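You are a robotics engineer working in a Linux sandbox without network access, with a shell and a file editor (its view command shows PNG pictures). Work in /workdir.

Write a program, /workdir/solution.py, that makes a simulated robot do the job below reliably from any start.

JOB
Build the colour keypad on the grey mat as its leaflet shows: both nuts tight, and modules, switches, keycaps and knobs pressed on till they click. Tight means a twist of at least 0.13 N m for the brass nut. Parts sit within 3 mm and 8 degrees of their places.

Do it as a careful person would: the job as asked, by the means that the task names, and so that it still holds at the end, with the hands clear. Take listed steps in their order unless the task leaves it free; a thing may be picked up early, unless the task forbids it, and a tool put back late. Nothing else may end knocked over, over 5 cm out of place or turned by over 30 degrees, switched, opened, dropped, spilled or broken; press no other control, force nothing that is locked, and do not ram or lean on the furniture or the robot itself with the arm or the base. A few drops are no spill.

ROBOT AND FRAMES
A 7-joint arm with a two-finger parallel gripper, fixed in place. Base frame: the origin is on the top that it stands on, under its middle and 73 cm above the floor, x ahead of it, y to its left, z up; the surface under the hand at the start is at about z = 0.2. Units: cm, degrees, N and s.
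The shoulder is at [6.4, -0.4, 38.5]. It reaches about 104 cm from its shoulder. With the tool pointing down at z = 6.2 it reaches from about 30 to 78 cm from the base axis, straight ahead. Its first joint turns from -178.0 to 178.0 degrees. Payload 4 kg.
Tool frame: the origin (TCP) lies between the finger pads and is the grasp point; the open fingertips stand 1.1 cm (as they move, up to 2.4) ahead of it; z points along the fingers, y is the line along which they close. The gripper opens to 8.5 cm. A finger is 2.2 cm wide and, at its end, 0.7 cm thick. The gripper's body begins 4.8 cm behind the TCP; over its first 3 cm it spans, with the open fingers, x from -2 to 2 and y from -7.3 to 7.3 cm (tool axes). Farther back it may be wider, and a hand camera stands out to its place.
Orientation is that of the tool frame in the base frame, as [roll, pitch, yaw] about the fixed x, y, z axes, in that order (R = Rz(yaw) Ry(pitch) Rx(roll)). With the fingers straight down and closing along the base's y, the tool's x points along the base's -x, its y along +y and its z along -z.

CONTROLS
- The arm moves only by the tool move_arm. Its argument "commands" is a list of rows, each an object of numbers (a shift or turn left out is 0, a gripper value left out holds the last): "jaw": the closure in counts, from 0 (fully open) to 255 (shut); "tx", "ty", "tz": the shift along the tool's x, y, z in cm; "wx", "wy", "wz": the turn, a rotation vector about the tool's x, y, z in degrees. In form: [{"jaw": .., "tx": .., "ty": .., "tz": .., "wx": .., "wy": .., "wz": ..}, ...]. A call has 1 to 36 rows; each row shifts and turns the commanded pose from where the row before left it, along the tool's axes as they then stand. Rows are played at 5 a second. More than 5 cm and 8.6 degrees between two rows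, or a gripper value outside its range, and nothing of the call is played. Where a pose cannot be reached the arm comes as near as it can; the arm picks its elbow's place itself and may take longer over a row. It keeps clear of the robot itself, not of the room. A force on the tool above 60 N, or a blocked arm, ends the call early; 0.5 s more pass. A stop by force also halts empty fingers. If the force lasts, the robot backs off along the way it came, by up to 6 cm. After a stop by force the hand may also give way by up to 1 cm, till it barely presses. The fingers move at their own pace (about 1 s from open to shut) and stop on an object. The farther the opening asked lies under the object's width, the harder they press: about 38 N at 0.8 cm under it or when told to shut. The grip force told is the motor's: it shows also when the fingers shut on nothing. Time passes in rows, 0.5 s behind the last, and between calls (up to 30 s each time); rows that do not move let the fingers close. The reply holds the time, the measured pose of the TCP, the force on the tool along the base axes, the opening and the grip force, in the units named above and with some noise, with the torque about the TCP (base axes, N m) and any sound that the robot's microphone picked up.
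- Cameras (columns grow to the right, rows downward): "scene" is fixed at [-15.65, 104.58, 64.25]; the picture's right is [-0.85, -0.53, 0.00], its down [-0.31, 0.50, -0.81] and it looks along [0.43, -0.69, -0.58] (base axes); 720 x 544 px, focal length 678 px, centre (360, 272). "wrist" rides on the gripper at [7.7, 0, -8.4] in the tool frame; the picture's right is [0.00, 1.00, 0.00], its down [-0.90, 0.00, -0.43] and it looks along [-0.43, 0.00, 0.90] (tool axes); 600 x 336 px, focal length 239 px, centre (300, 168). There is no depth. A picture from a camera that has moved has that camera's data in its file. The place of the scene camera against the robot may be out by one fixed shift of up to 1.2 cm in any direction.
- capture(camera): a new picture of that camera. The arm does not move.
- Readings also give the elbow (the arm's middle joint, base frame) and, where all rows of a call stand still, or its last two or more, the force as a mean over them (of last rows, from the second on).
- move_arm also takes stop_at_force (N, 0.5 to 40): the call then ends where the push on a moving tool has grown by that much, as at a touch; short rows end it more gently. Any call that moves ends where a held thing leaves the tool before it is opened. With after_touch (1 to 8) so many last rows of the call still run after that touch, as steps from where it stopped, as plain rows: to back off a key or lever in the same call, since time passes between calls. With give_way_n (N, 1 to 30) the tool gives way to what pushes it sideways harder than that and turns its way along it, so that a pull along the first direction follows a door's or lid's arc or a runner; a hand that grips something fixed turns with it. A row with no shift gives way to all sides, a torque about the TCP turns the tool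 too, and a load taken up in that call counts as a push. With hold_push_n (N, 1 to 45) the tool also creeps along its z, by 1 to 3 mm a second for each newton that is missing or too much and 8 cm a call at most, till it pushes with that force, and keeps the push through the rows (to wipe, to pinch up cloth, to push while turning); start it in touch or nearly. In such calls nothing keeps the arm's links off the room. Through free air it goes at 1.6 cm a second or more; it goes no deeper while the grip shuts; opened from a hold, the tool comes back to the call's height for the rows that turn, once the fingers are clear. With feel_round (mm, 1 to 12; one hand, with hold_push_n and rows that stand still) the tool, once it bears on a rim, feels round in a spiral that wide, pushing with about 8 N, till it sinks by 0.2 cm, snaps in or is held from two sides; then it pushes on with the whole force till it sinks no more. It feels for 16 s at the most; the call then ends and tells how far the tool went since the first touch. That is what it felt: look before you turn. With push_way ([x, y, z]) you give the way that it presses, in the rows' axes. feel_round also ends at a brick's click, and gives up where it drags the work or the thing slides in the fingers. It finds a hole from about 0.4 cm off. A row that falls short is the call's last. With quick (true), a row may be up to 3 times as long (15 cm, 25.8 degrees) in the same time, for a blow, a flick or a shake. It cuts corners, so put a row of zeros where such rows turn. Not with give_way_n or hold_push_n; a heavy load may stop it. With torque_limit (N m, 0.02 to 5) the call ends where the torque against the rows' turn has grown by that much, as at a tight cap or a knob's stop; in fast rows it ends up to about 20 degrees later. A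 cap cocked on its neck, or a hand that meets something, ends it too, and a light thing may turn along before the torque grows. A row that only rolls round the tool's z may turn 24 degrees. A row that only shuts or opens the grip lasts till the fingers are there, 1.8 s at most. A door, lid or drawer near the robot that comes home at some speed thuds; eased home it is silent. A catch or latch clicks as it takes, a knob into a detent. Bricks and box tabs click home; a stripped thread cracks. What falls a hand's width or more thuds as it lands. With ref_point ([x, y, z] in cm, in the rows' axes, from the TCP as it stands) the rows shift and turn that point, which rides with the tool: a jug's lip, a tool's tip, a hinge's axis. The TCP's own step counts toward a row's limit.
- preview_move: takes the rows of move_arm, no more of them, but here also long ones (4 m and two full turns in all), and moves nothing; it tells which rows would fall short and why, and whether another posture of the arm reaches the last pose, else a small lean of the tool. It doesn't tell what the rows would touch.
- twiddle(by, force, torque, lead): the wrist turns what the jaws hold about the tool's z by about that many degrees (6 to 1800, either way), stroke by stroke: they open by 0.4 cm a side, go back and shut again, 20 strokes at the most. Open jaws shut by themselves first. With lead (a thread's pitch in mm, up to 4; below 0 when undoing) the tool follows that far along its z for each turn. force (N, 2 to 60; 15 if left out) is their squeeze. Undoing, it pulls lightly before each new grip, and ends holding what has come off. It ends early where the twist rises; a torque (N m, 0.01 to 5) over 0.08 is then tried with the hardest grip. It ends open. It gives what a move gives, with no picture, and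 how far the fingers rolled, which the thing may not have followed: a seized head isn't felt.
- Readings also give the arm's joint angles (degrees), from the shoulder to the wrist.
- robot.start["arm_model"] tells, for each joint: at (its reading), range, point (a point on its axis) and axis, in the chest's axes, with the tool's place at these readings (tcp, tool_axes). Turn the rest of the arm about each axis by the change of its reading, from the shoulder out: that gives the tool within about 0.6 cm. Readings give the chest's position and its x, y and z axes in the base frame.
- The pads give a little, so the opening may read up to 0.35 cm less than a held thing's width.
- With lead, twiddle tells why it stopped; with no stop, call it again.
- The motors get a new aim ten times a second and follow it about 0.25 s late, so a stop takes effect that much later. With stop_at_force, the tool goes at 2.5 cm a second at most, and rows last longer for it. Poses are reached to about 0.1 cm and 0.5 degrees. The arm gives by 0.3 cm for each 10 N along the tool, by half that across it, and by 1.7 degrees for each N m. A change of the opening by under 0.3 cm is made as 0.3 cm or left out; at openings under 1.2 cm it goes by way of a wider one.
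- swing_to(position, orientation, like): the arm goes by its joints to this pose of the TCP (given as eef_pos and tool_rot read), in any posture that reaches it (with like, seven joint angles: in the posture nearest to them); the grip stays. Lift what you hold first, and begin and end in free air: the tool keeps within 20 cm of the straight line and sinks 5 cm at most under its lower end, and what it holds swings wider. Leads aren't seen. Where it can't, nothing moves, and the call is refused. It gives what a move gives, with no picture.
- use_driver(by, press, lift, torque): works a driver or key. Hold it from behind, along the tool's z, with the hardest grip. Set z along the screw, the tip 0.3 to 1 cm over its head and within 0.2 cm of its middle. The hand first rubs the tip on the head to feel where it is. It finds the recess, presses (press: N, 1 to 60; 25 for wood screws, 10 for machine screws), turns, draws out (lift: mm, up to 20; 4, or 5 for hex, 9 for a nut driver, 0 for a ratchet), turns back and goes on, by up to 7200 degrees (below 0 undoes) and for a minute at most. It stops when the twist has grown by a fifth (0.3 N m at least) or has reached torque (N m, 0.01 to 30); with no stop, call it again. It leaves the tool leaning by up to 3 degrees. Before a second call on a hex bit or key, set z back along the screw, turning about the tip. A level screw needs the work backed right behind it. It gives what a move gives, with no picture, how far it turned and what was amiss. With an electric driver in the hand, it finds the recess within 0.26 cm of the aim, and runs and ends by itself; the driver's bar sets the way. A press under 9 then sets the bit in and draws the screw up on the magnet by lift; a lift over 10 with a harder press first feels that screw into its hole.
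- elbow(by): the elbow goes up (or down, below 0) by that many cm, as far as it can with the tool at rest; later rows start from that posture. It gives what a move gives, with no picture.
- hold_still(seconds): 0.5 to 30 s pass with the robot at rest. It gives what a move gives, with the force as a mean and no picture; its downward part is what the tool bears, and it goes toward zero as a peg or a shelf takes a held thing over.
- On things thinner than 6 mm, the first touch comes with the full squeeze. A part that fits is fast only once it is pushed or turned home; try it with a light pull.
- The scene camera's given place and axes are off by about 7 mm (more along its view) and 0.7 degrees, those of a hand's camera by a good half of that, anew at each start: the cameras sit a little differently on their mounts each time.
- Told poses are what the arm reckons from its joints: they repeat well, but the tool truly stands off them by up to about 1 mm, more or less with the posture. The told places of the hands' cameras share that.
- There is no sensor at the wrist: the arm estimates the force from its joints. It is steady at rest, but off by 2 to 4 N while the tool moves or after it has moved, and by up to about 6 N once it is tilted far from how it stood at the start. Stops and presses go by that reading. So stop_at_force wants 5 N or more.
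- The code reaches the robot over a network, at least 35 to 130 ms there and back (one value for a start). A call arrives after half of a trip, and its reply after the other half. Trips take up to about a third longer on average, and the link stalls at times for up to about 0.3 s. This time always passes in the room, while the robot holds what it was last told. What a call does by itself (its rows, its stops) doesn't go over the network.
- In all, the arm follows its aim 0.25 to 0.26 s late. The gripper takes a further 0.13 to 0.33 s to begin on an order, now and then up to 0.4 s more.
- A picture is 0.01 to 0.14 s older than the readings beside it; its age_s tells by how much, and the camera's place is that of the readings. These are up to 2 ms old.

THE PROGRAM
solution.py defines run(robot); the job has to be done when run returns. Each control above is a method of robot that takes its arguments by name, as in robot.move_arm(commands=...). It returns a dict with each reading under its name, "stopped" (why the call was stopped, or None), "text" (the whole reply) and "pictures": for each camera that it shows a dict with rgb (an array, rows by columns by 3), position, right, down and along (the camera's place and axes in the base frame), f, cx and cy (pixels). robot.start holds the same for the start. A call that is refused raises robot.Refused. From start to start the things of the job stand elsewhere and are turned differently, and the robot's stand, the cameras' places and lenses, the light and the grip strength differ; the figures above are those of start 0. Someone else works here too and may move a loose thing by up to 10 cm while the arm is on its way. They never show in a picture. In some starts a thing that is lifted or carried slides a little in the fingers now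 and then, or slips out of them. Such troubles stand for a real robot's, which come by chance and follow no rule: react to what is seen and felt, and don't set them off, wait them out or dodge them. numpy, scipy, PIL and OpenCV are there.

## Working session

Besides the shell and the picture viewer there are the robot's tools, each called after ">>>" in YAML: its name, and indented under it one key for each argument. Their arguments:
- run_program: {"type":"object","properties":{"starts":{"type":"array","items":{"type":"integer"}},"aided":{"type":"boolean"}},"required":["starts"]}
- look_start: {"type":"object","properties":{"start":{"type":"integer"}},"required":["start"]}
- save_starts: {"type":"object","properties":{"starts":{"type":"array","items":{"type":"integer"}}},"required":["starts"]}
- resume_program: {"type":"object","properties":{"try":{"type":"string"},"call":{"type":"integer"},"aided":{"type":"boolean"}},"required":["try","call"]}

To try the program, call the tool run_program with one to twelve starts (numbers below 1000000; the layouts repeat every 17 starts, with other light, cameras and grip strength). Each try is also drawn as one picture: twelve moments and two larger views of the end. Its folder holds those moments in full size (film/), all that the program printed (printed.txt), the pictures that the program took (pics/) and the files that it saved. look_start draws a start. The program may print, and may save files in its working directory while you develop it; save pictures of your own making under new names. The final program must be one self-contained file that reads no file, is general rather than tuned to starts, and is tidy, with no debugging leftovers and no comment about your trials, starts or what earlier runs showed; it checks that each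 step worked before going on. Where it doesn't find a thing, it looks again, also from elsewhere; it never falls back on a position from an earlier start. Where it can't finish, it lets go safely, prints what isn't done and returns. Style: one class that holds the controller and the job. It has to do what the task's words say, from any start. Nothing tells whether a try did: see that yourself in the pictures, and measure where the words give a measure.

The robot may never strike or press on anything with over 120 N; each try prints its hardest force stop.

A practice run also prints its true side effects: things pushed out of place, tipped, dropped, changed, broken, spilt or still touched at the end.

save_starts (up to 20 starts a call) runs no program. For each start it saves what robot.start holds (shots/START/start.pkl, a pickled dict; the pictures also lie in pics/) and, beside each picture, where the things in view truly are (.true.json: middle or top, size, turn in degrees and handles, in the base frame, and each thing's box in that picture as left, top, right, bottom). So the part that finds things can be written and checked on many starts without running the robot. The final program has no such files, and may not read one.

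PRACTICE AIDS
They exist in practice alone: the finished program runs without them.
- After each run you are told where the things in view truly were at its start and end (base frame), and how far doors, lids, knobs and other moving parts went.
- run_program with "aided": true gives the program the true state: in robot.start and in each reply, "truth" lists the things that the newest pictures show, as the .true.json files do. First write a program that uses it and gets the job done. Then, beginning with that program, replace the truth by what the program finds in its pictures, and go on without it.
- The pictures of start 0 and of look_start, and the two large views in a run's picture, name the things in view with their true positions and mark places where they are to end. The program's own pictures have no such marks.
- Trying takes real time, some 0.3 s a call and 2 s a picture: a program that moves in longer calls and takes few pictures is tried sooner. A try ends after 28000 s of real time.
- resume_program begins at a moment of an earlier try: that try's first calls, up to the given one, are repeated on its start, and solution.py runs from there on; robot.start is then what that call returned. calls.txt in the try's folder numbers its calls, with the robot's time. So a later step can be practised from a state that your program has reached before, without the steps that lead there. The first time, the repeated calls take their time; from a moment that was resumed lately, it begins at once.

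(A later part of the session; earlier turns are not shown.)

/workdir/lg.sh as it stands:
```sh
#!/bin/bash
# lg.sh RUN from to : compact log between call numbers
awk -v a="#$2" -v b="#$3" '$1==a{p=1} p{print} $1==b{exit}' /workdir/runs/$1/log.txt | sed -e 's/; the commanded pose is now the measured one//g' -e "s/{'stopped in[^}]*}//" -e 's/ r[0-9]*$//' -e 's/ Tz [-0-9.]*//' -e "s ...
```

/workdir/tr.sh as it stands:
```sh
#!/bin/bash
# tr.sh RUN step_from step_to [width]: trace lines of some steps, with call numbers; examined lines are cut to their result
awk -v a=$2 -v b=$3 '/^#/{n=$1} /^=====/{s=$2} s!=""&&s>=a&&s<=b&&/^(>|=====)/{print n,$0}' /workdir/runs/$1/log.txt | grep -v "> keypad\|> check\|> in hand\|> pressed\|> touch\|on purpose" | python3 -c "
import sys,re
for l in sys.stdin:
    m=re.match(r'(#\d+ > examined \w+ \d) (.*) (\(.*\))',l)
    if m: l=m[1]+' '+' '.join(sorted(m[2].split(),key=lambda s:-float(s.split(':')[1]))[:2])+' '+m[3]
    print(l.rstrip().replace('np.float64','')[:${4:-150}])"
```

```bash
cd /workdir; f(){ ./lg.sh $1 $2 $3 330 | grep -v capture | sed -e 's/stopped in row [0-9]*: //' -e "s/'force': 15, //" -e "s/, 'lead': -\?0.7//" -e 's/the twist at the wrist rose to the torque asked for/TWIST/'| cut -c1-${4:-200}; }; f 027_start43 84 94; f 027_start43 113 137; f 027_start43 174 187 130
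```

```text
#84 swin0  [22.94, 52.65, 6.58] [180.0, 0.2, 91.9] F [-1.4, 0.3, 1.3] w 2.07 31.8   j [64, 58, -14, 83, 18, 42, 7] t147.2
#85 move15 {'s': 5.0} [22.9, 52.67, 6.17] [180.0, 0.3, 91.9] F [-1.0, -0.2, 1.4] w 2.07 31.5 TOUCH  j [64, 58, -14, 83, 18, 41, 6] t149.7
> touch 0.69
#86 move5 {'h': 8, 'feel_round': 3} [22.87, 52.67, 5.73] [179.8, 0.2, 90.7] F [-0.8, -3.1, 11.0] w 2.04 31.2  {'the tool went since the first touch': [-0.02, -0.03, -0.4]} j [65, 59, -13, 83, 18, 41, 
> felt 0.25
#87 move4 {'h': 5} [22.92, 52.64, 5.71] [179.9, 0.1, 11.8] F [2.0, -1.7, 4.7] w 2.04 31.5   j [75, 58, 6, 84, -8, 40, -54] t169.4
#88 twid0 {'by': 1800, 'torque': 0.17} [22.91, 52.61, 5.56] [179.7, 0.1, -128.6] F [-0.3, 1.1, 0.7] w 3.13 0.0  {'fingers rolled': 860.0, 'strokes': 6} j [92, 62, 37, 85, -46, 48, -167] t231.0
#89 twid0 {'by': 1800, 'torque': 0.17} [22.87, 52.58, 5.4] [179.7, 1.0, -128.5] F [0.8, 0.5, 0.0] w 3.13 0.1  {'fingers rolled': 900.0, 'strokes': 6} j [92, 62, 36, 86, -46, 47, -167] t302.9
#90 twid0 {'by': 1800, 'torque': 0.17} [22.85, 52.61, 5.32] [-179.5, 1.2, -79.0] F [-1.2, 0.7, 0.6] w 3.13 0.0 TWIST {'fingers rolled': 328.0, 'strokes': 5} j [86, 59, 25, 86, -34, 41, -125] t351.6
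#91 twid0 {'by': 40, 'torque': 0.19} [22.86, 52.59, 5.24] [-179.8, 1.2, -94.7] F [-0.6, 1.1, 0.8] w 3.13 0.1 TWIST {'fingers rolled': 14.0, 'strokes': 2} j [88, 60, 29, 86, -38, 43, -138] t364.3
#92 twid0 {'by': 40, 'torque': 0.19} [22.86, 52.59, 5.2] [-179.4, 1.0, -73.7] F [0.3, 1.1, 0.2] w 3.13 0.1  {'fingers rolled': 40.0, 'strokes': 2} j [86, 59, 24, 86, -32, 41, -121] t377.6
#93 twid0 {'by': 1800, 'torque': 0.17} [22.86, 52.59, 5.19] [-179.8, 0.9, -81.8] F [-0.6, 2.0, 0.0] w 3.13 0.1 TWIST {'fingers rolled': 1.0, 'strokes': 2} j [87, 60, 26, 86, -34, 42, -128] t389.3
#94 twid0 {'by': 40, 'torque': 0.19} [22.86, 52.59, 5.19] [-179.9, 0.7, -83.6] F [-2.2, 0.8, 0.0] w 3.13 0.2 TWIST {'fingers rolled': 2.0, 'strokes': 2} j [87, 60, 26, 85, -35, 42, -130] t401.1
#113 move4  [34.13, 59.07, 8.68] [179.9, -0.1, 64.1] F [-0.5, 0.6, -0.5] w 2.04 32.0   j [63, 66, -4, 55, 4, 59, -3] t429.5
#114 move12  [23.53, 31.07, 8.47] [180.0, -0.1, 91.5] F [-0.5, 1.6, 0.2] w 2.04 31.9   j [55, 42, -7, 124, 18, 15, 14] t432.6
> keypad 0.80 (0.20,-0.05,-0.00 y0.1 t0.0)
#116 move5 {'s': 6.0} [23.52, 30.89, 6.64] [179.9, -0.1, 92.0] F [-1.1, 1.8, 1.0] w 2.04 31.4   j [56, 45, -5, 124, 19, 11, 13] t434.2
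#117 swin0  [23.54, 30.9, 6.65] [179.9, -0.1, 92.0] F [-0.9, 1.8, 1.1] w 2.04 31.8   j [56, 45, -5, 124, 19, 11, 13] t435.0
#118 move15 {'s': 5.0} [23.54, 30.98, 5.94] [179.9, -0.1, 92.0] F [-1.6, 0.9, 1.8] w 2.04 31.8 TOUCH  j [57, 46, -5, 124, 19, 10, 13] t437.5
> touch 0.43
#119 move4 {'h': 5} [23.51, 30.99, 5.92] [-179.7, -0.2, 12.0] F [-2.3, 2.9, 4.5] w 2.04 31.7   j [64, 46, 4, 125, -19, 10, -30] t440.2
#120 twid0 {'by': 1800, 'torque': 0.17} [23.58, 30.96, 5.61] [179.6, 0.6, -168.3] F [-0.9, 1.4, 0.4] w 3.16 0.1  {'fingers rolled': 900.0, 'strokes': 6} j [84, 51, 34, 126, -73, 26, -158] t502.6
#121 twid0 {'by': 1800, 'torque': 0.17} [23.53, 30.94, 5.31] [-179.9, 0.4, -168.4] F [0.2, 0.1, 1.0] w 3.13 0.1  {'fingers rolled': 720.0, 'strokes': 5} j [85, 51, 34, 125, -73, 27, -160] t562.4
#122 twid0 {'by': 1800, 'torque': 0.17} [22.46, 32.03, 5.73] [-179.0, -0.6, 11.5] F [-1.0, -0.4, -0.1] w 4.39 31.4 the grip shut on nothing {'fingers rolled': 360.0, 'strokes': 3} j [64, 46, 2, 125, -
#123 twid0 {'by': 1800, 'torque': 0.17} [22.46, 32.03, 5.73] [-179.0, -0.6, 11.5] F [-1.0, -0.4, 0.5] w 4.39 32.1 the jaws are shut, and hold nothing {'fingers rolled': 0.0, 'strokes': 0} j [64, 46, 2
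#124 twid0 {'by': 1800, 'torque': 0.17} [22.45, 32.03, 5.73] [-179.0, -0.6, 11.4] F [-1.0, -0.4, 0.2] w 4.39 31.0 the jaws are shut, and hold nothing {'fingers rolled': 0.0, 'strokes': 0} j [64, 46, 2
#125 twid0 {'by': 1800, 'torque': 0.17} [22.45, 32.03, 5.73] [-179.0, -0.6, 11.4] F [-1.1, -0.3, 0.2] w 4.39 32.3 the jaws are shut, and hold nothing {'fingers rolled': 0.0, 'strokes': 0} j [64, 46, 2
#126 twid0 {'by': 1800, 'torque': 0.17} [22.45, 32.03, 5.73] [-179.0, -0.6, 11.4] F [-1.1, -0.2, 0.3] w 4.39 32.3 the jaws are shut, and hold nothing {'fingers rolled': 0.0, 'strokes': 0} j [64, 46, 2
#127 twid0 {'by': 1800, 'torque': 0.17} [22.45, 32.03, 5.73] [-179.0, -0.6, 11.3] F [-0.9, -0.5, 0.6] w 4.39 32.3 the jaws are shut, and hold nothing {'fingers rolled': 0.0, 'strokes': 0} j [64, 46, 2
#128 twid0 {'by': 1800, 'torque': 0.17} [22.45, 32.03, 5.73] [-179.0, -0.6, 11.2] F [-1.1, -0.4, 0.4] w 4.39 31.8 the jaws are shut, and hold nothing {'fingers rolled': 0.0, 'strokes': 0} j [64, 46, 2
#129 twid0 {'by': 1800, 'torque': 0.17} [22.45, 32.03, 5.73] [-179.0, -0.6, 11.2] F [-1.0, -0.2, 0.4] w 4.39 32.0 the jaws are shut, and hold nothing {'fingers rolled': 0.0, 'strokes': 0} j [64, 46, 2
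#130 twid0 {'by': 1800, 'torque': 0.17} [22.44, 32.02, 5.73] [-179.0, -0.5, 11.1] F [-1.1, -0.7, 0.1] w 4.39 31.8 the jaws are shut, and hold nothing {'fingers rolled': 0.0, 'strokes': 0} j [64, 46, 2
#131 twid0 {'by': 1800, 'torque': 0.17} [22.44, 32.02, 5.73] [-179.0, -0.5, 11.0] F [-1.1, -0.5, 0.6] w 4.39 31.6 the jaws are shut, and hold nothing {'fingers rolled': 0.0, 'strokes': 0} j [64, 46, 2
#132 twid0 {'by': 1800, 'torque': 0.17} [22.44, 32.02, 5.73] [-179.0, -0.5, 11.0] F [-1.1, -0.7, 0.6] w 4.39 31.7 the jaws are shut, and hold nothing {'fingers rolled': 0.0, 'strokes': 0} j [64, 46, 2
#133 twid0 {'by': 1800, 'torque': 0.17} [22.44, 32.02, 5.73] [-179.0, -0.5, 10.9] F [-1.1, -0.5, 0.3] w 4.39 31.9 the jaws are shut, and hold nothing {'fingers rolled': 0.0, 'strokes': 0} j [64, 46, 2
> turned None 0.22
#134 twid0 {'by': -900, 'torque': 0.34} [22.44, 32.02, 5.73] [-179.0, -0.5, 10.9] F [-1.2, -0.7, 0.6] w 4.39 31.7 the jaws are shut, and hold nothing {'fingers rolled': 0.0, 'strokes': 0} j [64, 46, 2
#135 move1  [22.44, 32.02, 5.73] [-179.0, -0.5, 10.9] F [-1.1, -0.3, -0.1] w 4.39 31.9   j [64, 46, 2, 125, -12, 8, -40] t647.6
> TROUBLE the nut did not run down its thread
#136 move1  [22.39, 31.66, 8.31] [-179.9, -0.4, 10.6] F [-0.7, -7.1, -0.6] w 3.47 7.0   j [66, 42, 5, 125, -12, 14, -40] t648.4
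#137 swin0  [22.46, 32.0, 8.73] [-179.3, -0.7, 11.1] F [-0.9, 0.3, -0.3] w 0.0 24.6   j [66, 41, 4, 125, -12, 14, -40] t649.7
> grasp nut (22.71,30.56,2.70 y-6.5 t0.0) 0.53 5.00 0 False 0.46
#175 move1  [22.71, 30.59, 7.73] [-179.8, -0.1, 68.3] F [-0.6, 0.9, 1.7] w 3.47 0.0   j [66, 43, 7, 126, -23, 13, 30] t713.9
#176 move6 {'s': 9.0} [22.75, 30.53, 5.53] [-179.7, -0.1, 68.3] F [-1.1, 1.0, 1.0] w 3.47 0.0   j [64, 46, 4, 126, -24, 9, 31] t71
#177 move1  [22.67, 30.57, 5.53] [-180.0, 0.3, 68.4] F [-3.2, 1.2, 0.9] w 2.04 32.1   j [65, 46, 5, 126, -24, 9, 30] t716.8
#178 move3  [22.8, 30.67, 8.62] [179.7, -0.3, 68.5] F [0.1, 5.4, -10.3] w 2.04 31.9   j [67, 41, 8, 126, -22, 14, 29] t718.0
#179 move7  [23.59, 30.68, 8.56] [-179.8, 0.4, 91.8] F [-0.7, -2.9, -5.9] w 2.04 31.0   j [63, 42, 4, 124, -11, 15, 42] t719.9
> keypad 0.13 (0.73,-0.01,-0.00 y1.1 t0.0)
#181 move15  [17.9, 46.08, 8.69] [179.1, 0.3, 2.5] F [-2.7, -5.1, -6.4] w 2.07 32.0   j [96, 52, 33, 101, -41, 41, -38] t723.6
#183 move5  [18.49, 36.7, 8.91] [-180.0, 0.0, 2.2] F [0.3, 3.8, -9.9] w 2.07 32.3   j [90, 45, 28, 119, -46, 27, -25] t725.2
> keypad 0.08 (0.47,-0.01,-0.00 y0.0 t0.0)
#185 move10  [6.82, 64.95, 12.59] [179.7, -12.0, 0.0] F [0.7, -0.6, -8.5] w 2.04 32.0   j [112, 69, 47, 56, -34, 68, -77] t728.0
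#187 move8  [6.78, 46.62, 12.79] [-179.6, -11.8, -0.1] F [-1.1, 1.4, 0.4] w 0.0 25.5 the held thing left the tool  j [125, 51, 46,
```

```bash
cd /workdir; f(){ ./lg.sh $1 $2 $3 330 | grep -v capture | sed -e 's/stopped in row [0-9]*: //' | cut -c1-${4:-200}; }; f 027_start37 78 87 150;  f 027_start37 131 140 150; f 027_start37 380 395 290; ./tr.sh 027_start37 11 13 130
```

```text
#78 move4  [14.55, 42.57, 8.92] [179.8, 0.6, 90.1] F [-0.9, -1.1, -0.9] w 7.1 0.0   j [72, 46, -9, 108, 15, 28, -2] t137.2
> laid 0.64 (0.01,-0.02,-0.07 y0.3 t0.5)
===== 2 plate call 79
#80 move6  [35.4, 42.22, 7.82] [-179.7, 0.1, 89.3] F [-0.4, -0.3, 0.0] w 7.1 0.0   j [47, 53, -14, 92, 18, 37, 20] t139.3
#81 swin0  [35.41, 42.24, 7.85] [-180.0, 0.1, 89.3] F [-0.2, 0.9, -0.3] w 7.07 0.1   j [47, 53, -14, 92, 18, 37, 20] t140.1
> check plate 0.88 (-0.01,0.02,-0.00 y0.0 t0.0)
> grasp plate (35.40,42.26,1.20 y-90.8 t0.0) 0.00 1.00 0 False 0.83
#83 move1  [35.47, 42.27, 5.41] [-179.9, 0.2, 89.3] F [1.2, -0.8, 0.4] w 7.1 0.1   j [47, 56, -13, 92, 19, 35, 19] t140.9
#84 move6 {'s': 9.0} [35.43, 42.28, 3.17] [-179.9, 0.1, 89.3] F [0.4, 0.4, 0.8] w 7.07 0.1   j [48, 58, -12, 91, 19, 32, 19] t142.7
#85 move1  [35.5, 42.42, 3.69] [179.8, -0.1, 89.3] F [-0.7, 0.0, 8.1] w 4.09 0.7   j [48, 58, -12, 91, 19, 33, 19] t145.4
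#86 move1  [35.51, 42.4, 3.71] [-180.0, 0.1, 89.3] F [0.9, -1.0, -0.8] w 7.24 0.0   j [48, 58, -12, 91, 19, 33, 19] t147.0
#87 move2  [35.35, 42.24, 7.91] [179.9, 0.0, 89.3] F [-0.4, 0.4, -0.9] w 7.24 0.0   j [47, 53, -14, 92, 18, 37, 19] t147.9
#131 move10  [34.39, 42.31, 7.84] [-179.8, 0.2, 89.8] F [-1.2, 0.4, -0.5] w 7.24 0.2   j [55, 52, -2, 93, 2, 35, 32] t227.4
#132 swin0  [34.4, 42.3, 7.84] [-179.8, 0.2, 89.4] F [0.0, -0.5, 0.1] w 7.24 0.1   j [55, 52, -2, 93, 2, 35, 32] t228.2
> check plate 0.88 (-0.02,-0.07,-0.00 y-0.0 t0.0)
> grasp plate (34.34,42.30,1.20 y-90.4 t0.0) 0.00 1.00 0 False 0.40
#134 move1  [34.39, 42.35, 4.78] [-179.9, 0.2, 89.4] F [-0.5, -0.3, -1.9] w 7.24 0.0   j [55, 55, -2, 93, 2, 32, 32] t229.4
#135 move6 {'s': 9.0} [34.34, 42.29, 2.6] [-179.8, 0.2, 89.4] F [0.9, -0.7, -0.3] w 7.24 0.0   j [55, 58, -2, 93, 2, 30, 31] t231.1
#136 move1  [34.33, 42.29, 2.61] [-179.8, 0.2, 89.4] F [0.5, -0.4, -0.3] w 5.81 36.5   j [55, 58, -2, 93, 2, 30, 31] t232.5
#137 move4  [34.37, 42.33, 7.92] [180.0, 0.0, 89.5] F [-0.7, -0.2, -1.5] w 5.81 37.3   j [55, 52, -2, 94, 3, 35, 31] t233.8
#138 move7  [22.55, 42.55, 7.85] [-179.8, 0.5, 90.3] F [0.3, -1.0, -0.6] w 5.81 37.5   j [68, 48, -1, 104, 2, 28, 20] t235.8
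> in hand plate 0.84 [-0.05 -0.01  0.02] [-0.33  0.01 -0.15]
> keypad 0.68 (0.04,0.02,0.00 y0.4 t0.0)
#140 move4  [14.52, 42.54, 6.85] [-179.6, 0.2, 90.3] F [0.2, -0.5, -1.5] w 5.81 36.9   j [78, 48, -1, 109, 0, 23, 12] t237.2
#381 move8  [40.45, 15.46, 8.65] [-179.8, 0.0, -39.2] F [-1.3, -0.9, -0.5] w 8.47 0.2   j [50, 48, 38, 122, -60, 32, -6] t987.0
#382 move2  [40.36, 15.38, 13.33] [-179.7, 0.0, -39.0] F [0.5, -0.7, -1.1] w 8.47 0.1   j [55, 42, 45, 121, -51, 38, -14] t988.0
#383 swin0  [40.46, 15.45, 13.27] [179.9, 0.1, -39.1] F [0.5, 0.7, -1.7] w 8.47 0.2   j [24, 36, 0, 119, 0, 25, -63] t991.2
#384 move8  [40.38, 15.75, 8.59] [-179.9, 0.0, -86.3] F [1.6, -0.5, -1.5] w 8.47 0.1   j [31, 42, 9, 120, -20, 18, -91] t993.4
> examined red 3 re0:0.45 re44:0.43 re96:0.38 re-180:0.57 (40.67,15.40,1.20 y58.2 t180.0)
#386 preview_move
#387 move12  [45.53, 12.02, 8.32] [179.9, 38.2, -34.3] F [0.5, 0.0, -2.9] w 3.15 0.0 the arm was blocked (hand on something outside) {'the wrist leant on something, up to 37 N': '', 'hardest press of base, trunk or arm so far': '36 N'} j [-11, 65, -22, 82, -3, 66, -37] t997.4
> STUCK
#388 move3  [45.53, 11.97, 20.29] [180.0, 37.9, -34.4] F [0.3, -0.6, -3.0] w 3.15 0.1  {'the wrist leant on something, up to 9 N': '', 'hardest press of base, trunk or arm so far': '36 N'} j [-12, 52, -24, 82, -6, 77, -40] t998.6
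#389 swin0  [23.11, 42.97, 24.15] [179.9, 0.1, 68.2] F [1.2, -1.1, -0.6] w 3.15 0.0  {'hardest press of base, trunk or arm so far': '36 N'} j [67, 31, -2, 97, 1, 52, -1] t1002.8
#390 move20  [42.77, 14.76, 17.72] [179.8, 36.7, -23.4] F [1.0, -1.2, -2.0] w 3.15 0.1 the arm was blocked (hand on something outside) {'the wrist leant on something, up to 39 N': '', 'hardest press of base, trunk or arm so far': '36 N'} j [17, 51, 15, 86, -28, 81, -13] t1007.8
> STUCK
#391 move1  [42.74, 14.76, 20.34] [179.8, 36.6, -23.4] F [1.3, -0.5, -3.1] w 3.15 0.1  {'hardest press of base, trunk or arm so far': '36 N'} j [17, 48, 16, 86, -27, 84, -14] t1008.5
#392 swin0  [23.12, 42.99, 24.18] [179.8, 0.0, 68.1] F [0.9, -1.1, -1.5] w 3.15 0.1  {'hardest press of base, trunk or arm so far': '36 N'} j [67, 31, -1, 97, 1, 52, -1] t1011.5
> TROUBLE the arm could not get where it had to
#393 move1  [23.12, 42.97, 24.14] [179.9, 0.0, 68.1] F [0.8, -1.2, -1.4] w 8.47 0.1  {'hardest press of base, trunk or arm so far': '36 N'} j [67, 31, -1, 97, 1, 52, -1] t1013.0
#394 move22  [40.36, 15.83, 8.51] [179.8, 0.1, -85.8] F [-0.3, 0.2, -1.2] w 8.47 0.0  {'hardest press of base, trunk or arm so far': '36 N'} j [42, 45, 26, 121, -46, 25, -66] t1018.0
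#308 ===== 11 switch call 308
#311 > grasp switch (40.24,63.88,0.20 y74.2 t0.0) 0.64 1.28 5 False 1.72
#315 > set down switch (39.14,56.96,0.20 y60.0 t0.0) 4.90
#322 > grasp switch (39.12,56.94,0.20 y59.2 t0.0) 0.70 1.32 0 False 2.32
#336 ===== 12 switch call 336
#343 > examined switch 3 sw0:0.50 sw44:0.46 (9.76,70.74,0.00 y61.1 t0.0)
#346 > grasp switch (9.73,70.72,0.00 y56.6 t0.0) 0.50 5.00 0 False 0.71
#350 > set down switch (13.14,64.96,0.20 y80.0 t0.0) 0.00
#357 > grasp switch (13.21,65.00,0.20 y79.2 t0.0) 0.73 1.35 0 False 5.15
#371 ===== 13 red call 371
#385 > examined red 3 re-180:0.57 re0:0.45 (40.67,15.40,1.20 y58.2 t180.0)
#387 > STUCK
#390 > STUCK
#392 > TROUBLE the arm could not get where it had to
#401 > examined red 3 re-180:0.54 re-0:0.45 (40.65,15.41,1.20 y58.4 t180.0)
#403 > STUCK
#405 > STUCK
#407 > TROUBLE the arm could not get where it had to
#416 > examined red 3 re-180:0.55 re-0:0.43 (40.65,15.41,1.20 y59.1 t180.0)
#420 > STUCK
#423 > STUCK
#425 > TROUBLE the arm could not get where it had to
#434 > examined red 3 re180:0.53 re-0:0.47 (40.67,15.30,0.00 y60.3 t0.0)
#437 > grasp red (40.63,15.24,0.00 y60.7 t0.0) 0.47 5.00 0 False 1.99
#441 > set down red (39.13,18.96,0.20 y20.0 t0.0) 0.10
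#448 > grasp red (39.25,19.02,0.20 y19.0 t0.0) 0.82 1.37 0 False 0.58
```

```bash
cd /workdir && wc -l src/*.py && cat build.sh
```

```text
   86 src/a_geometry.py
  235 src/b_models.py
  288 src/c_vision.py
   64 src/d_parts.py
  157 src/e_reach.py
   12 src/f_trouble.py
  274 src/g_controller.py
  332 src/h_survey.py
  242 src/i_hand.py
  254 src/j_keypad.py
    4 src/z_run.py
 1948 total
#!/bin/bash
cd /workdir; cat src/[a-d]_*.py > core.py; cat src/[a-z]_*.py > full.py
```

```bash
cd /workdir && cat src/a_geometry.py src/b_models.py
```

```text
"""Builds the colour keypad on the grey mat, in the order of its leaflet.

Units are cm, degrees, N and N m. Poses are 4 x 4 matrices in the base frame unless named otherwise.
Things are found by fitting small solid models to the edges in the wrist camera's pictures.
"""
from contextlib import suppress
from dataclasses import dataclass
from functools import cache
from itertools import product
from types import SimpleNamespace

import cv2
import numpy as np
from scipy import fft
from scipy.spatial.transform import Rotation

# ---------------------------------------------------------------------------------------- geometry

UP = np.array([0.0, 0.0, 1.0])
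inverse = np.linalg.inv
norm = np.linalg.norm


def shift(x=0.0, y=0.0, z=0.0):
    pose = np.eye(4)
    pose[:3, 3] = x, y, z
    return pose


def turn(x=0.0, y=0.0, z=0.0):
    """The turn by a rotation vector."""
    pose = np.eye(4)
    pose[:3, :3] = Rotation.from_rotvec([x, y, z], degrees=True).as_matrix()
    return pose


def frame(x, y, z, yaw=0.0):
    return shift(x, y, z) @ turn(z=yaw)


def carry(pose, points):
    return np.asarray(points, float) @ pose[:3, :3].T + pose[:3, 3]


def rotation_vector(pose):
    return Rotation.from_matrix(pose[:3, :3]).as_rotvec(degrees=True)


def wrap(angle, period=360.0):
    return (angle + period / 2) % period - period / 2


def yaw_of(pose):
    return np.degrees(np.arctan2(-pose[0, 1], pose[1, 1]))


def tip_of(pose):
    """How far a pose is tipped about its own y axis."""
    return np.degrees(np.arctan2(-pose[2, 0], pose[2, 2]))


def tilt_of(pose):
    return np.degrees(np.arccos(np.clip(pose[2, 2], -1, 1)))


def apart(first, second):
    """The level distance between two poses."""
    return norm(first[:2, 3] - second[:2, 3])


def unit(vectors):
    return vectors / np.maximum(norm(vectors, axis=-1, keepdims=True), 1e-9)


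def oblong(length, width, z, x=0.0, y=0.0):
    corners = np.array([[-1, -1, 0], [1, -1, 0], [1, 1, 0], [-1, 1, 0]])
    return corners * [length / 2, width / 2, 0] + [x, y, z]


def disc(radius, z, x=0.0, y=0.0):
    count = 16 if radius > 0.4 else 8
    angles = np.arange(count) * 2 * np.pi / count
    radius /= np.cos(np.pi / count) ** 0.67
    return np.c_[x + radius * np.cos(angles), y + radius * np.sin(angles), np.full(count, z)]


# ------------------------------------------------------------------------------------------ models

# The step in (log brightness, red over green, yellow over blue) from the surroundings into each paint.
CONTRAST = {
    "light": (1.0, 0.0, 0.0), "dark": (-1.0, 0.0, 0.0), "black": (-1.0, 0.0, 0.0), "shadow": (-1.0, 0.0, 0.0),
    "red": (0.0, 0.7, 0.3), "green": (0.0, -0.9, 0.2), "blue": (0.0, -0.3, -0.8),
    "yellow": (0.0, 0.2, 0.8), "purple": (0.0, 0.5, -0.8), "white": (1.0, 0.0, 0.0),
    "cream": (0.9, 0.0, 0.8), "brass": (0.0, 0.3, 0.8), "wood": (0.0, 0.8, 0.8),
    "navy": (-0.25, -0.3, -0.9), "tin": (0.3, 0.3, 0.9), "bare": (0.0, 1.2, -0.3),
}
# The same for upright faces, which lie in the shade.
SIDE_CONTRAST = {**CONTRAST, "white": (-1.0, 0.0, 0.0)}
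SHADED = ("red", "green", "blue", "yellow", "purple", "white", "cream", "brass")


def solid(paint, *levels):
    """A convex solid through the given outlines, from the bottom up; one outline makes a flat mark."""
    sides = [unit(np.cross(np.roll(low, -1, 0) - low, high - low)) for low, high in zip(levels, levels[1:])]
    bands = [np.tile(-UP, (len(levels[0]), 1)), *sides, np.tile(UP, (len(levels[0]), 1))]
    edges = [(ring, np.roll(ring, -1, 0), below, above) for ring, below, above in zip(levels, bands, bands[1:])]
    edges += [(low, high, side, np.roll(side, 1, 0)) for low, high, side in zip(levels, levels[1:], sides)]
    normals = np.vstack([-UP, UP, *sides])
    anchors = np.vstack([levels[0][0], levels[-1][0], *levels[:-1]])
    corners = np.vstack(levels)
    return SimpleNamespace(paint=paint, levels=levels, corners=corners, low=corners.min(0), high=corners.max(0),
                           flat=not sides,
                           edges=[np.vstack(column) for column in zip(*edges)],
                           planes=np.c_[normals, -np.sum(normals * anchors, 1)])


def block(paint, length, width, bottom, top, x=0.0, y=0.0):
    return solid(paint, oblong(length, width, bottom, x, y), oblong(length, width, top, x, y))


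def drum(paint, radius, bottom, top, x=0.0, y=0.0):
    return solid(paint, disc(radius, bottom, x, y), disc(radius, top, x, y))


def moved(solids, pose):
    return [solid(body.paint, *(carry(pose, level) for level in body.levels)) for body in solids]


def model(solids, spacing, glinting=None):
    """Sample points along the edges of some solids, with the two faces that meet at each.

    A solid without paint only hides others. glinting is a second model, for a part that looks different where it
    mirrors the light.
    """
    rows = []
    for index, body in enumerate(solids):
        for start, end, first, second in zip(*body.edges) if body.paint else []:
            length = norm(end - start)
            count = max(1, int(length / spacing))
            for share in (np.arange(count) + 0.5) / count:
                rows.append([*(start + share * (end - start)), *unit(end - start), *first, *second,
                             *body.corners.mean(0), *CONTRAST[body.paint], index, min(1, length / spacing)])
    table = np.array(rows)
    paints = np.array([body.paint or "" for body in solids])[table[:, 18].astype(int)]
    corners = np.vstack([body.corners for body in solids])
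    alike = [body for body in solids if body.paint in SHADED and sum(other.paint == body.paint for other in solids) > 1]
    return SimpleNamespace(solids=solids, alike=alike, point=table[:, 0:3], tangent=table[:, 3:6], first=table[:, 6:9],
                           second=table[:, 9:12], inside=table[:, 12:15], contrast=table[:, 15:18],
                           side_contrast=np.array([SIDE_CONTRAST[paint] for paint in paints]),
                           weight=table[:, 19], shaded=np.isin(paints, SHADED), paint=paints,
                           corners=corners, low=corners.min(0), high=corners.max(0), glinting=glinting)


# The keypad's frame: x runs from the modules to the knobs, y to the back row of keys, z = 0 under the base.
STUDS = (-10.8, 10.8)
SOCKETS = {"radio": -7.5, "screen": -4.1}
KEYS = {"red": (-0.8, 1.55), "green": (2.0, 1.55), "blue": (4.8, 1.55),
        "yellow": (-0.8, -1.55), "white": (2.0, -1.55), "purple": (4.8, -1.55)}
SHAFTS = ((7.9, 1.55), (7.9, -1.55))
MAT_TOP, RACK_TOP = 0.2, 1.2

PIN_ROWS = [solid("light", oblong(0.22, 3.25, 0.93, x)) for x in (-0.8, 0.8)]
PLUG = block("shadow", 0.9, 2.5, 0, 0.7)
GLASS = block("black", 1.42, 3.4, 0.92, 1.3)


def radio_fittings(paint):
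    """The radio's shield, its socket at the front and its aerial at the back."""
    return [block(paint, 1.25, 1.7, 0.92, 1.2, 0, 0.28), block(paint, 0.72, 0.56, 0.92, 1.24, 0, -1.47),
            solid(paint, oblong(1.22, 0.42, 0.93, 0, 1.49))]


MODELS = {
    "mat": model([solid("dark", oblong(55, 32, 0))], 1.0),
    "leaflet": model([solid("dark", oblong(18.55, 5.2, 0, 10.3, 4.4))], 0.3),
    "rack": model([block("wood", 1.0, 16.0, 0, 1.0, x) for x in (-6.5, 6.5)] + [block("wood", 12, 1.0, 0, 0.6)], 0.5),
    "base": model([block("dark", 24.95, 6.95, 0.35, 1.0), solid("light", oblong(24.7, 6.7, 1.0))]
                  + [block("dark", 19, 0.6, 1.0, 1.6, 0, y) for y in (-2, 2)]
                  + [solid("brass", disc(0.55, 1.45, x)) for x in STUDS]
                  + [solid("light", disc(0.2, 3.3, x)) for x in STUDS], 0.4),
    "board": model([solid("green", oblong(23.56, 5.8, 0.2))]
                   + [block(None, 20, 0.35, 0, 0.6, 0, y) for y in (-2.8, 2.8)]
                   + [solid("brass", disc(0.63, 0.6, x)) for x in STUDS]
                   + [solid("dark", disc(0.3, 0.6, x)) for x in STUDS]
                   + [block("bare", 1.55, 3.14, 0.2, 1.05, x) for x in SOCKETS.values()]
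                   + [block("bare", 1.2, 1.2, 0.2, 0.62, *at) for at in SHAFTS]
                   + [solid("light", oblong(0.44, 0.4, 0.28, x, y - 0.38)) for x, y in KEYS.values()]
                   + [solid("bare", oblong(1.1, 0.44, 0.28, x, y + 0.32)) for x, y in KEYS.values()], 0.35),
    "plate": model([solid("light", oblong(23.6, 5.79, 0.3))]
                   + [solid("dark", disc(0.3, 0.3, x)) for x in STUDS]
                   + [solid("dark", oblong(1.74, 3.32, 0.3, x)) for x in SOCKETS.values()]
                   + [solid("dark", oblong(1.4, 1.4, 0.3, *at)) for at in KEYS.values()]
                   + [solid("dark", disc(0.55, 0.3, *at)) for at in SHAFTS], 0.35),
    "nut": model([drum("brass", 1.06, 0.4, 1.4), solid("dark", disc(0.25, 1.4)),
                  drum("brass", 0.6, 0, 0.4), solid("dark", disc(0.29, 0))], 0.2),
    "radio": model([block("navy", 1.9, 3.6, 0.7, 0.92), *radio_fittings("tin"), PLUG], 0.2,
                   glinting=model([*PIN_ROWS, *radio_fittings("light")], 0.2)),
    "screen": model([block("black", 1.9, 3.6, 0.7, 0.92), GLASS, PLUG], 0.2, glinting=model([*PIN_ROWS, GLASS], 0.2)),
    "switch": model([solid("cream", oblong(1.55, 1.55, 0.5), oblong(1.55, 1.55, 1.2), oblong(1.27, 1.27, 1.33)),
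                     block("red", 0.45, 0.45, 1.33, 1.65), block("shadow", 1.38, 1.38, 0, 0.5)], 0.15),
    "knob": model([drum("black", 0.88, 0, 1.62), solid("light", disc(0.72, 1.62)), solid("shadow", disc(0.4, 0))], 0.2),
    **{colour: model([solid(colour, oblong(1.79, 1.79, 0), oblong(1.79, 1.79, 0.8), oblong(1.4, 1.4, 1.2)),
                      solid("shadow", oblong(0.76, 0.76, 0))], 0.2)
       for colour in KEYS},
}
OUTLINES = {**MODELS, "base": model([solid("dark", oblong(24.95, 6.95, 1.0))] + MODELS["base"].solids[2:6], 0.4)}


def part(period, width, grip, entry, bulk, hue=None, chance=0.45):
    """What the job needs to know of a kind of part.

    period is the turn after which it looks the same, width its size between the fingers, grip the height of the
    fingertips over its bottom, entry the height over its seat at which it can first meet the keypad, bulk the room
    it takes, hue its colour, and chance the likeness that other things reach.
    """
    return SimpleNamespace(period=period, width=width, grip=grip, entry=entry, bulk=bulk, hue=hue, chance=chance)


def lump(length, width, height, x=0.0):
    return [block("dark", length, width, 0, height, x)]


CAP_HUES = {"red": (0.93, 0.52), "green": (-0.67, 0.22), "blue": (-0.22, -0.71),
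            "yellow": (0.18, 0.8), "white": (0.03, 0.05), "purple": (0.4, -0.35)}
PARTS = {
    "rack": part(180, None, None, None, MODELS["rack"].solids, chance=0.08),
    "base": part(180, 7.0, 0.2, None, lump(25, 7, 1.6) + [lump(1, 1, 3.3, x)[0] for x in STUDS], chance=0.33),
    "board": part(360, 5.8, 0.05, 1.7, lump(23.6, 5.8, 0.6) + lump(5, 3.2, 1.05, -5.8) + lump(0.6, 3.7, 2.3, 7.9),
                  chance=0.35),
    "plate": part(360, 5.8, -0.6, 1.7, lump(23.6, 5.8, 0.3), chance=0.4),
    "nut": part(15, 2.1, 0.35, 0.8, lump(1.9, 1.9, 1.4), (0.3, 0.7)),
    "radio": part(360, 3.6, 0.52, 0.65, lump(1.9, 3.6, 1.3), (-0.08, -0.28), 0.34),
    "screen": part(180, 3.6, 0.52, 0.65, lump(1.9, 3.6, 1.3), (0.03, 0.03), 0.48),
    "switch": part(90, 1.55, 0.68, 0.5, lump(1.55, 1.55, 1.65), (0.2, 0.2), 0.38),
    "knob": part(15, 1.76, 0.45, 1.15, lump(1.6, 1.6, 1.62), (0.02, 0.02)),
    **{colour: part(90, 1.8, 0.15, 0.4, lump(1.8, 1.8, 1.2), hue) for colour, hue in CAP_HUES.items()},
}
SMALL = [kind for kind, entry in PARTS.items() if entry.hue]

# The leaflet's steps: each part with its seat in the keypad's frame.
STEPS = [SimpleNamespace(kind=kind, seat=shift(*at)) for kind, *at in (
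    ("base", 0, 0, 0), ("board", 0, 0, 1.6), ("plate", 0, 0, 2.2),
    *(("nut", x, 0, 2.5) for x in STUDS),
    *((kind, x, 0, 2.02) for kind, x in SOCKETS.items()),
    *(("switch", *at, 2.0) for at in KEYS.values()),
    *((colour, *at, 3.3) for colour, at in KEYS.items()),
    *(("knob", *at, 2.75) for at in SHAFTS))]


@dataclass(eq=False)
class Thing:
    """Something that is thought to lie at a pose.

    score is its last likeness, merit all the evidence for it, sure whether it is known which way up it lies, and
    grip its pose in the tool frame while it is held.
    """

    kind: str
    pose: np.ndarray
    score: float = 0.0
    merit: float = 1.0
    sure: bool = False
    grip: np.ndarray = None

    def __post_init__(self):
        self.bulk = PARTS[self.kind].bulk

    @property
    def middle(self):
        return middle_of(self.kind, self.pose)

    @property
    def toppled(self):
        return tilt_of(self.pose) > 5

    @property
    def plain(self):
        """Whether it is a small part that stands upright on the table or the mat."""
        return self.kind in SMALL and not self.toppled and self.pose[2, 3] < 0.5


def middle_of(kind, pose):
    return carry(pose, (MODELS[kind].low + MODELS[kind].high) / 2)


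def resting(kind, spot, yaw, tip=0.0):
    """The pose of a small part that is tipped about its y axis and stands on a spot."""
    pose = turn(z=yaw) @ turn(y=tip)
    return shift(*(spot - np.append(middle_of(kind, pose)[:2], carry(pose, MODELS[kind].corners)[:, 2].min()))) @ pose


def rest_poses(kind, spot, stride=15):
    """For each way that a small part can lie, its poses on a spot."""
    period = PARTS[kind].period
    tips = (0, 45, 90, 180) + ((-45, -90) if period == 360 else ())
    return [[resting(kind, spot, yaw, tip) for yaw in range(0, 360 if tip % 180 else period, stride)] for tip in tips]


def nearest_twin(kind, pose, other):
    """Of the poses in which a part looks the same, the one that is turned most like another."""
    twins = [pose @ turn(z=spin) for spin in range(0, 360, PARTS[kind].period)]
    return max(twins, key=lambda twin: twin[:2, 1] @ other[:2, 1] - 2 * abs(twin[2, 1] - other[2, 1]))


def fingertip(opening):
    """How far the fingertips stand ahead of the TCP; they swing on an arc."""
    return 1.1 + 5.715 * (np.sqrt(1 - (opening / 11.43 - 0.094) ** 2) - 0.759)


def finger_solids(opening):
    """What the gripper hides from the wrist camera, in the tool frame."""
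    tip, solids = fingertip(opening), [block("black", 4.4, 15, -9, -4.0)]
    for side in (-1, 1):
        inner = side * opening / 2
        solids += [solid("black", oblong(2.3, 1.7, tip - 3.8, 0, inner + side * 0.8),
                         oblong(2.3, 0.85, tip, 0, inner + side * 0.38)),
                   solid("black", oblong(4, 7, -5, 0, inner + side * 3.5),
                         oblong(2.6, 3, tip - 3.8, 0, inner + side * 1.5))]
    return solids
```

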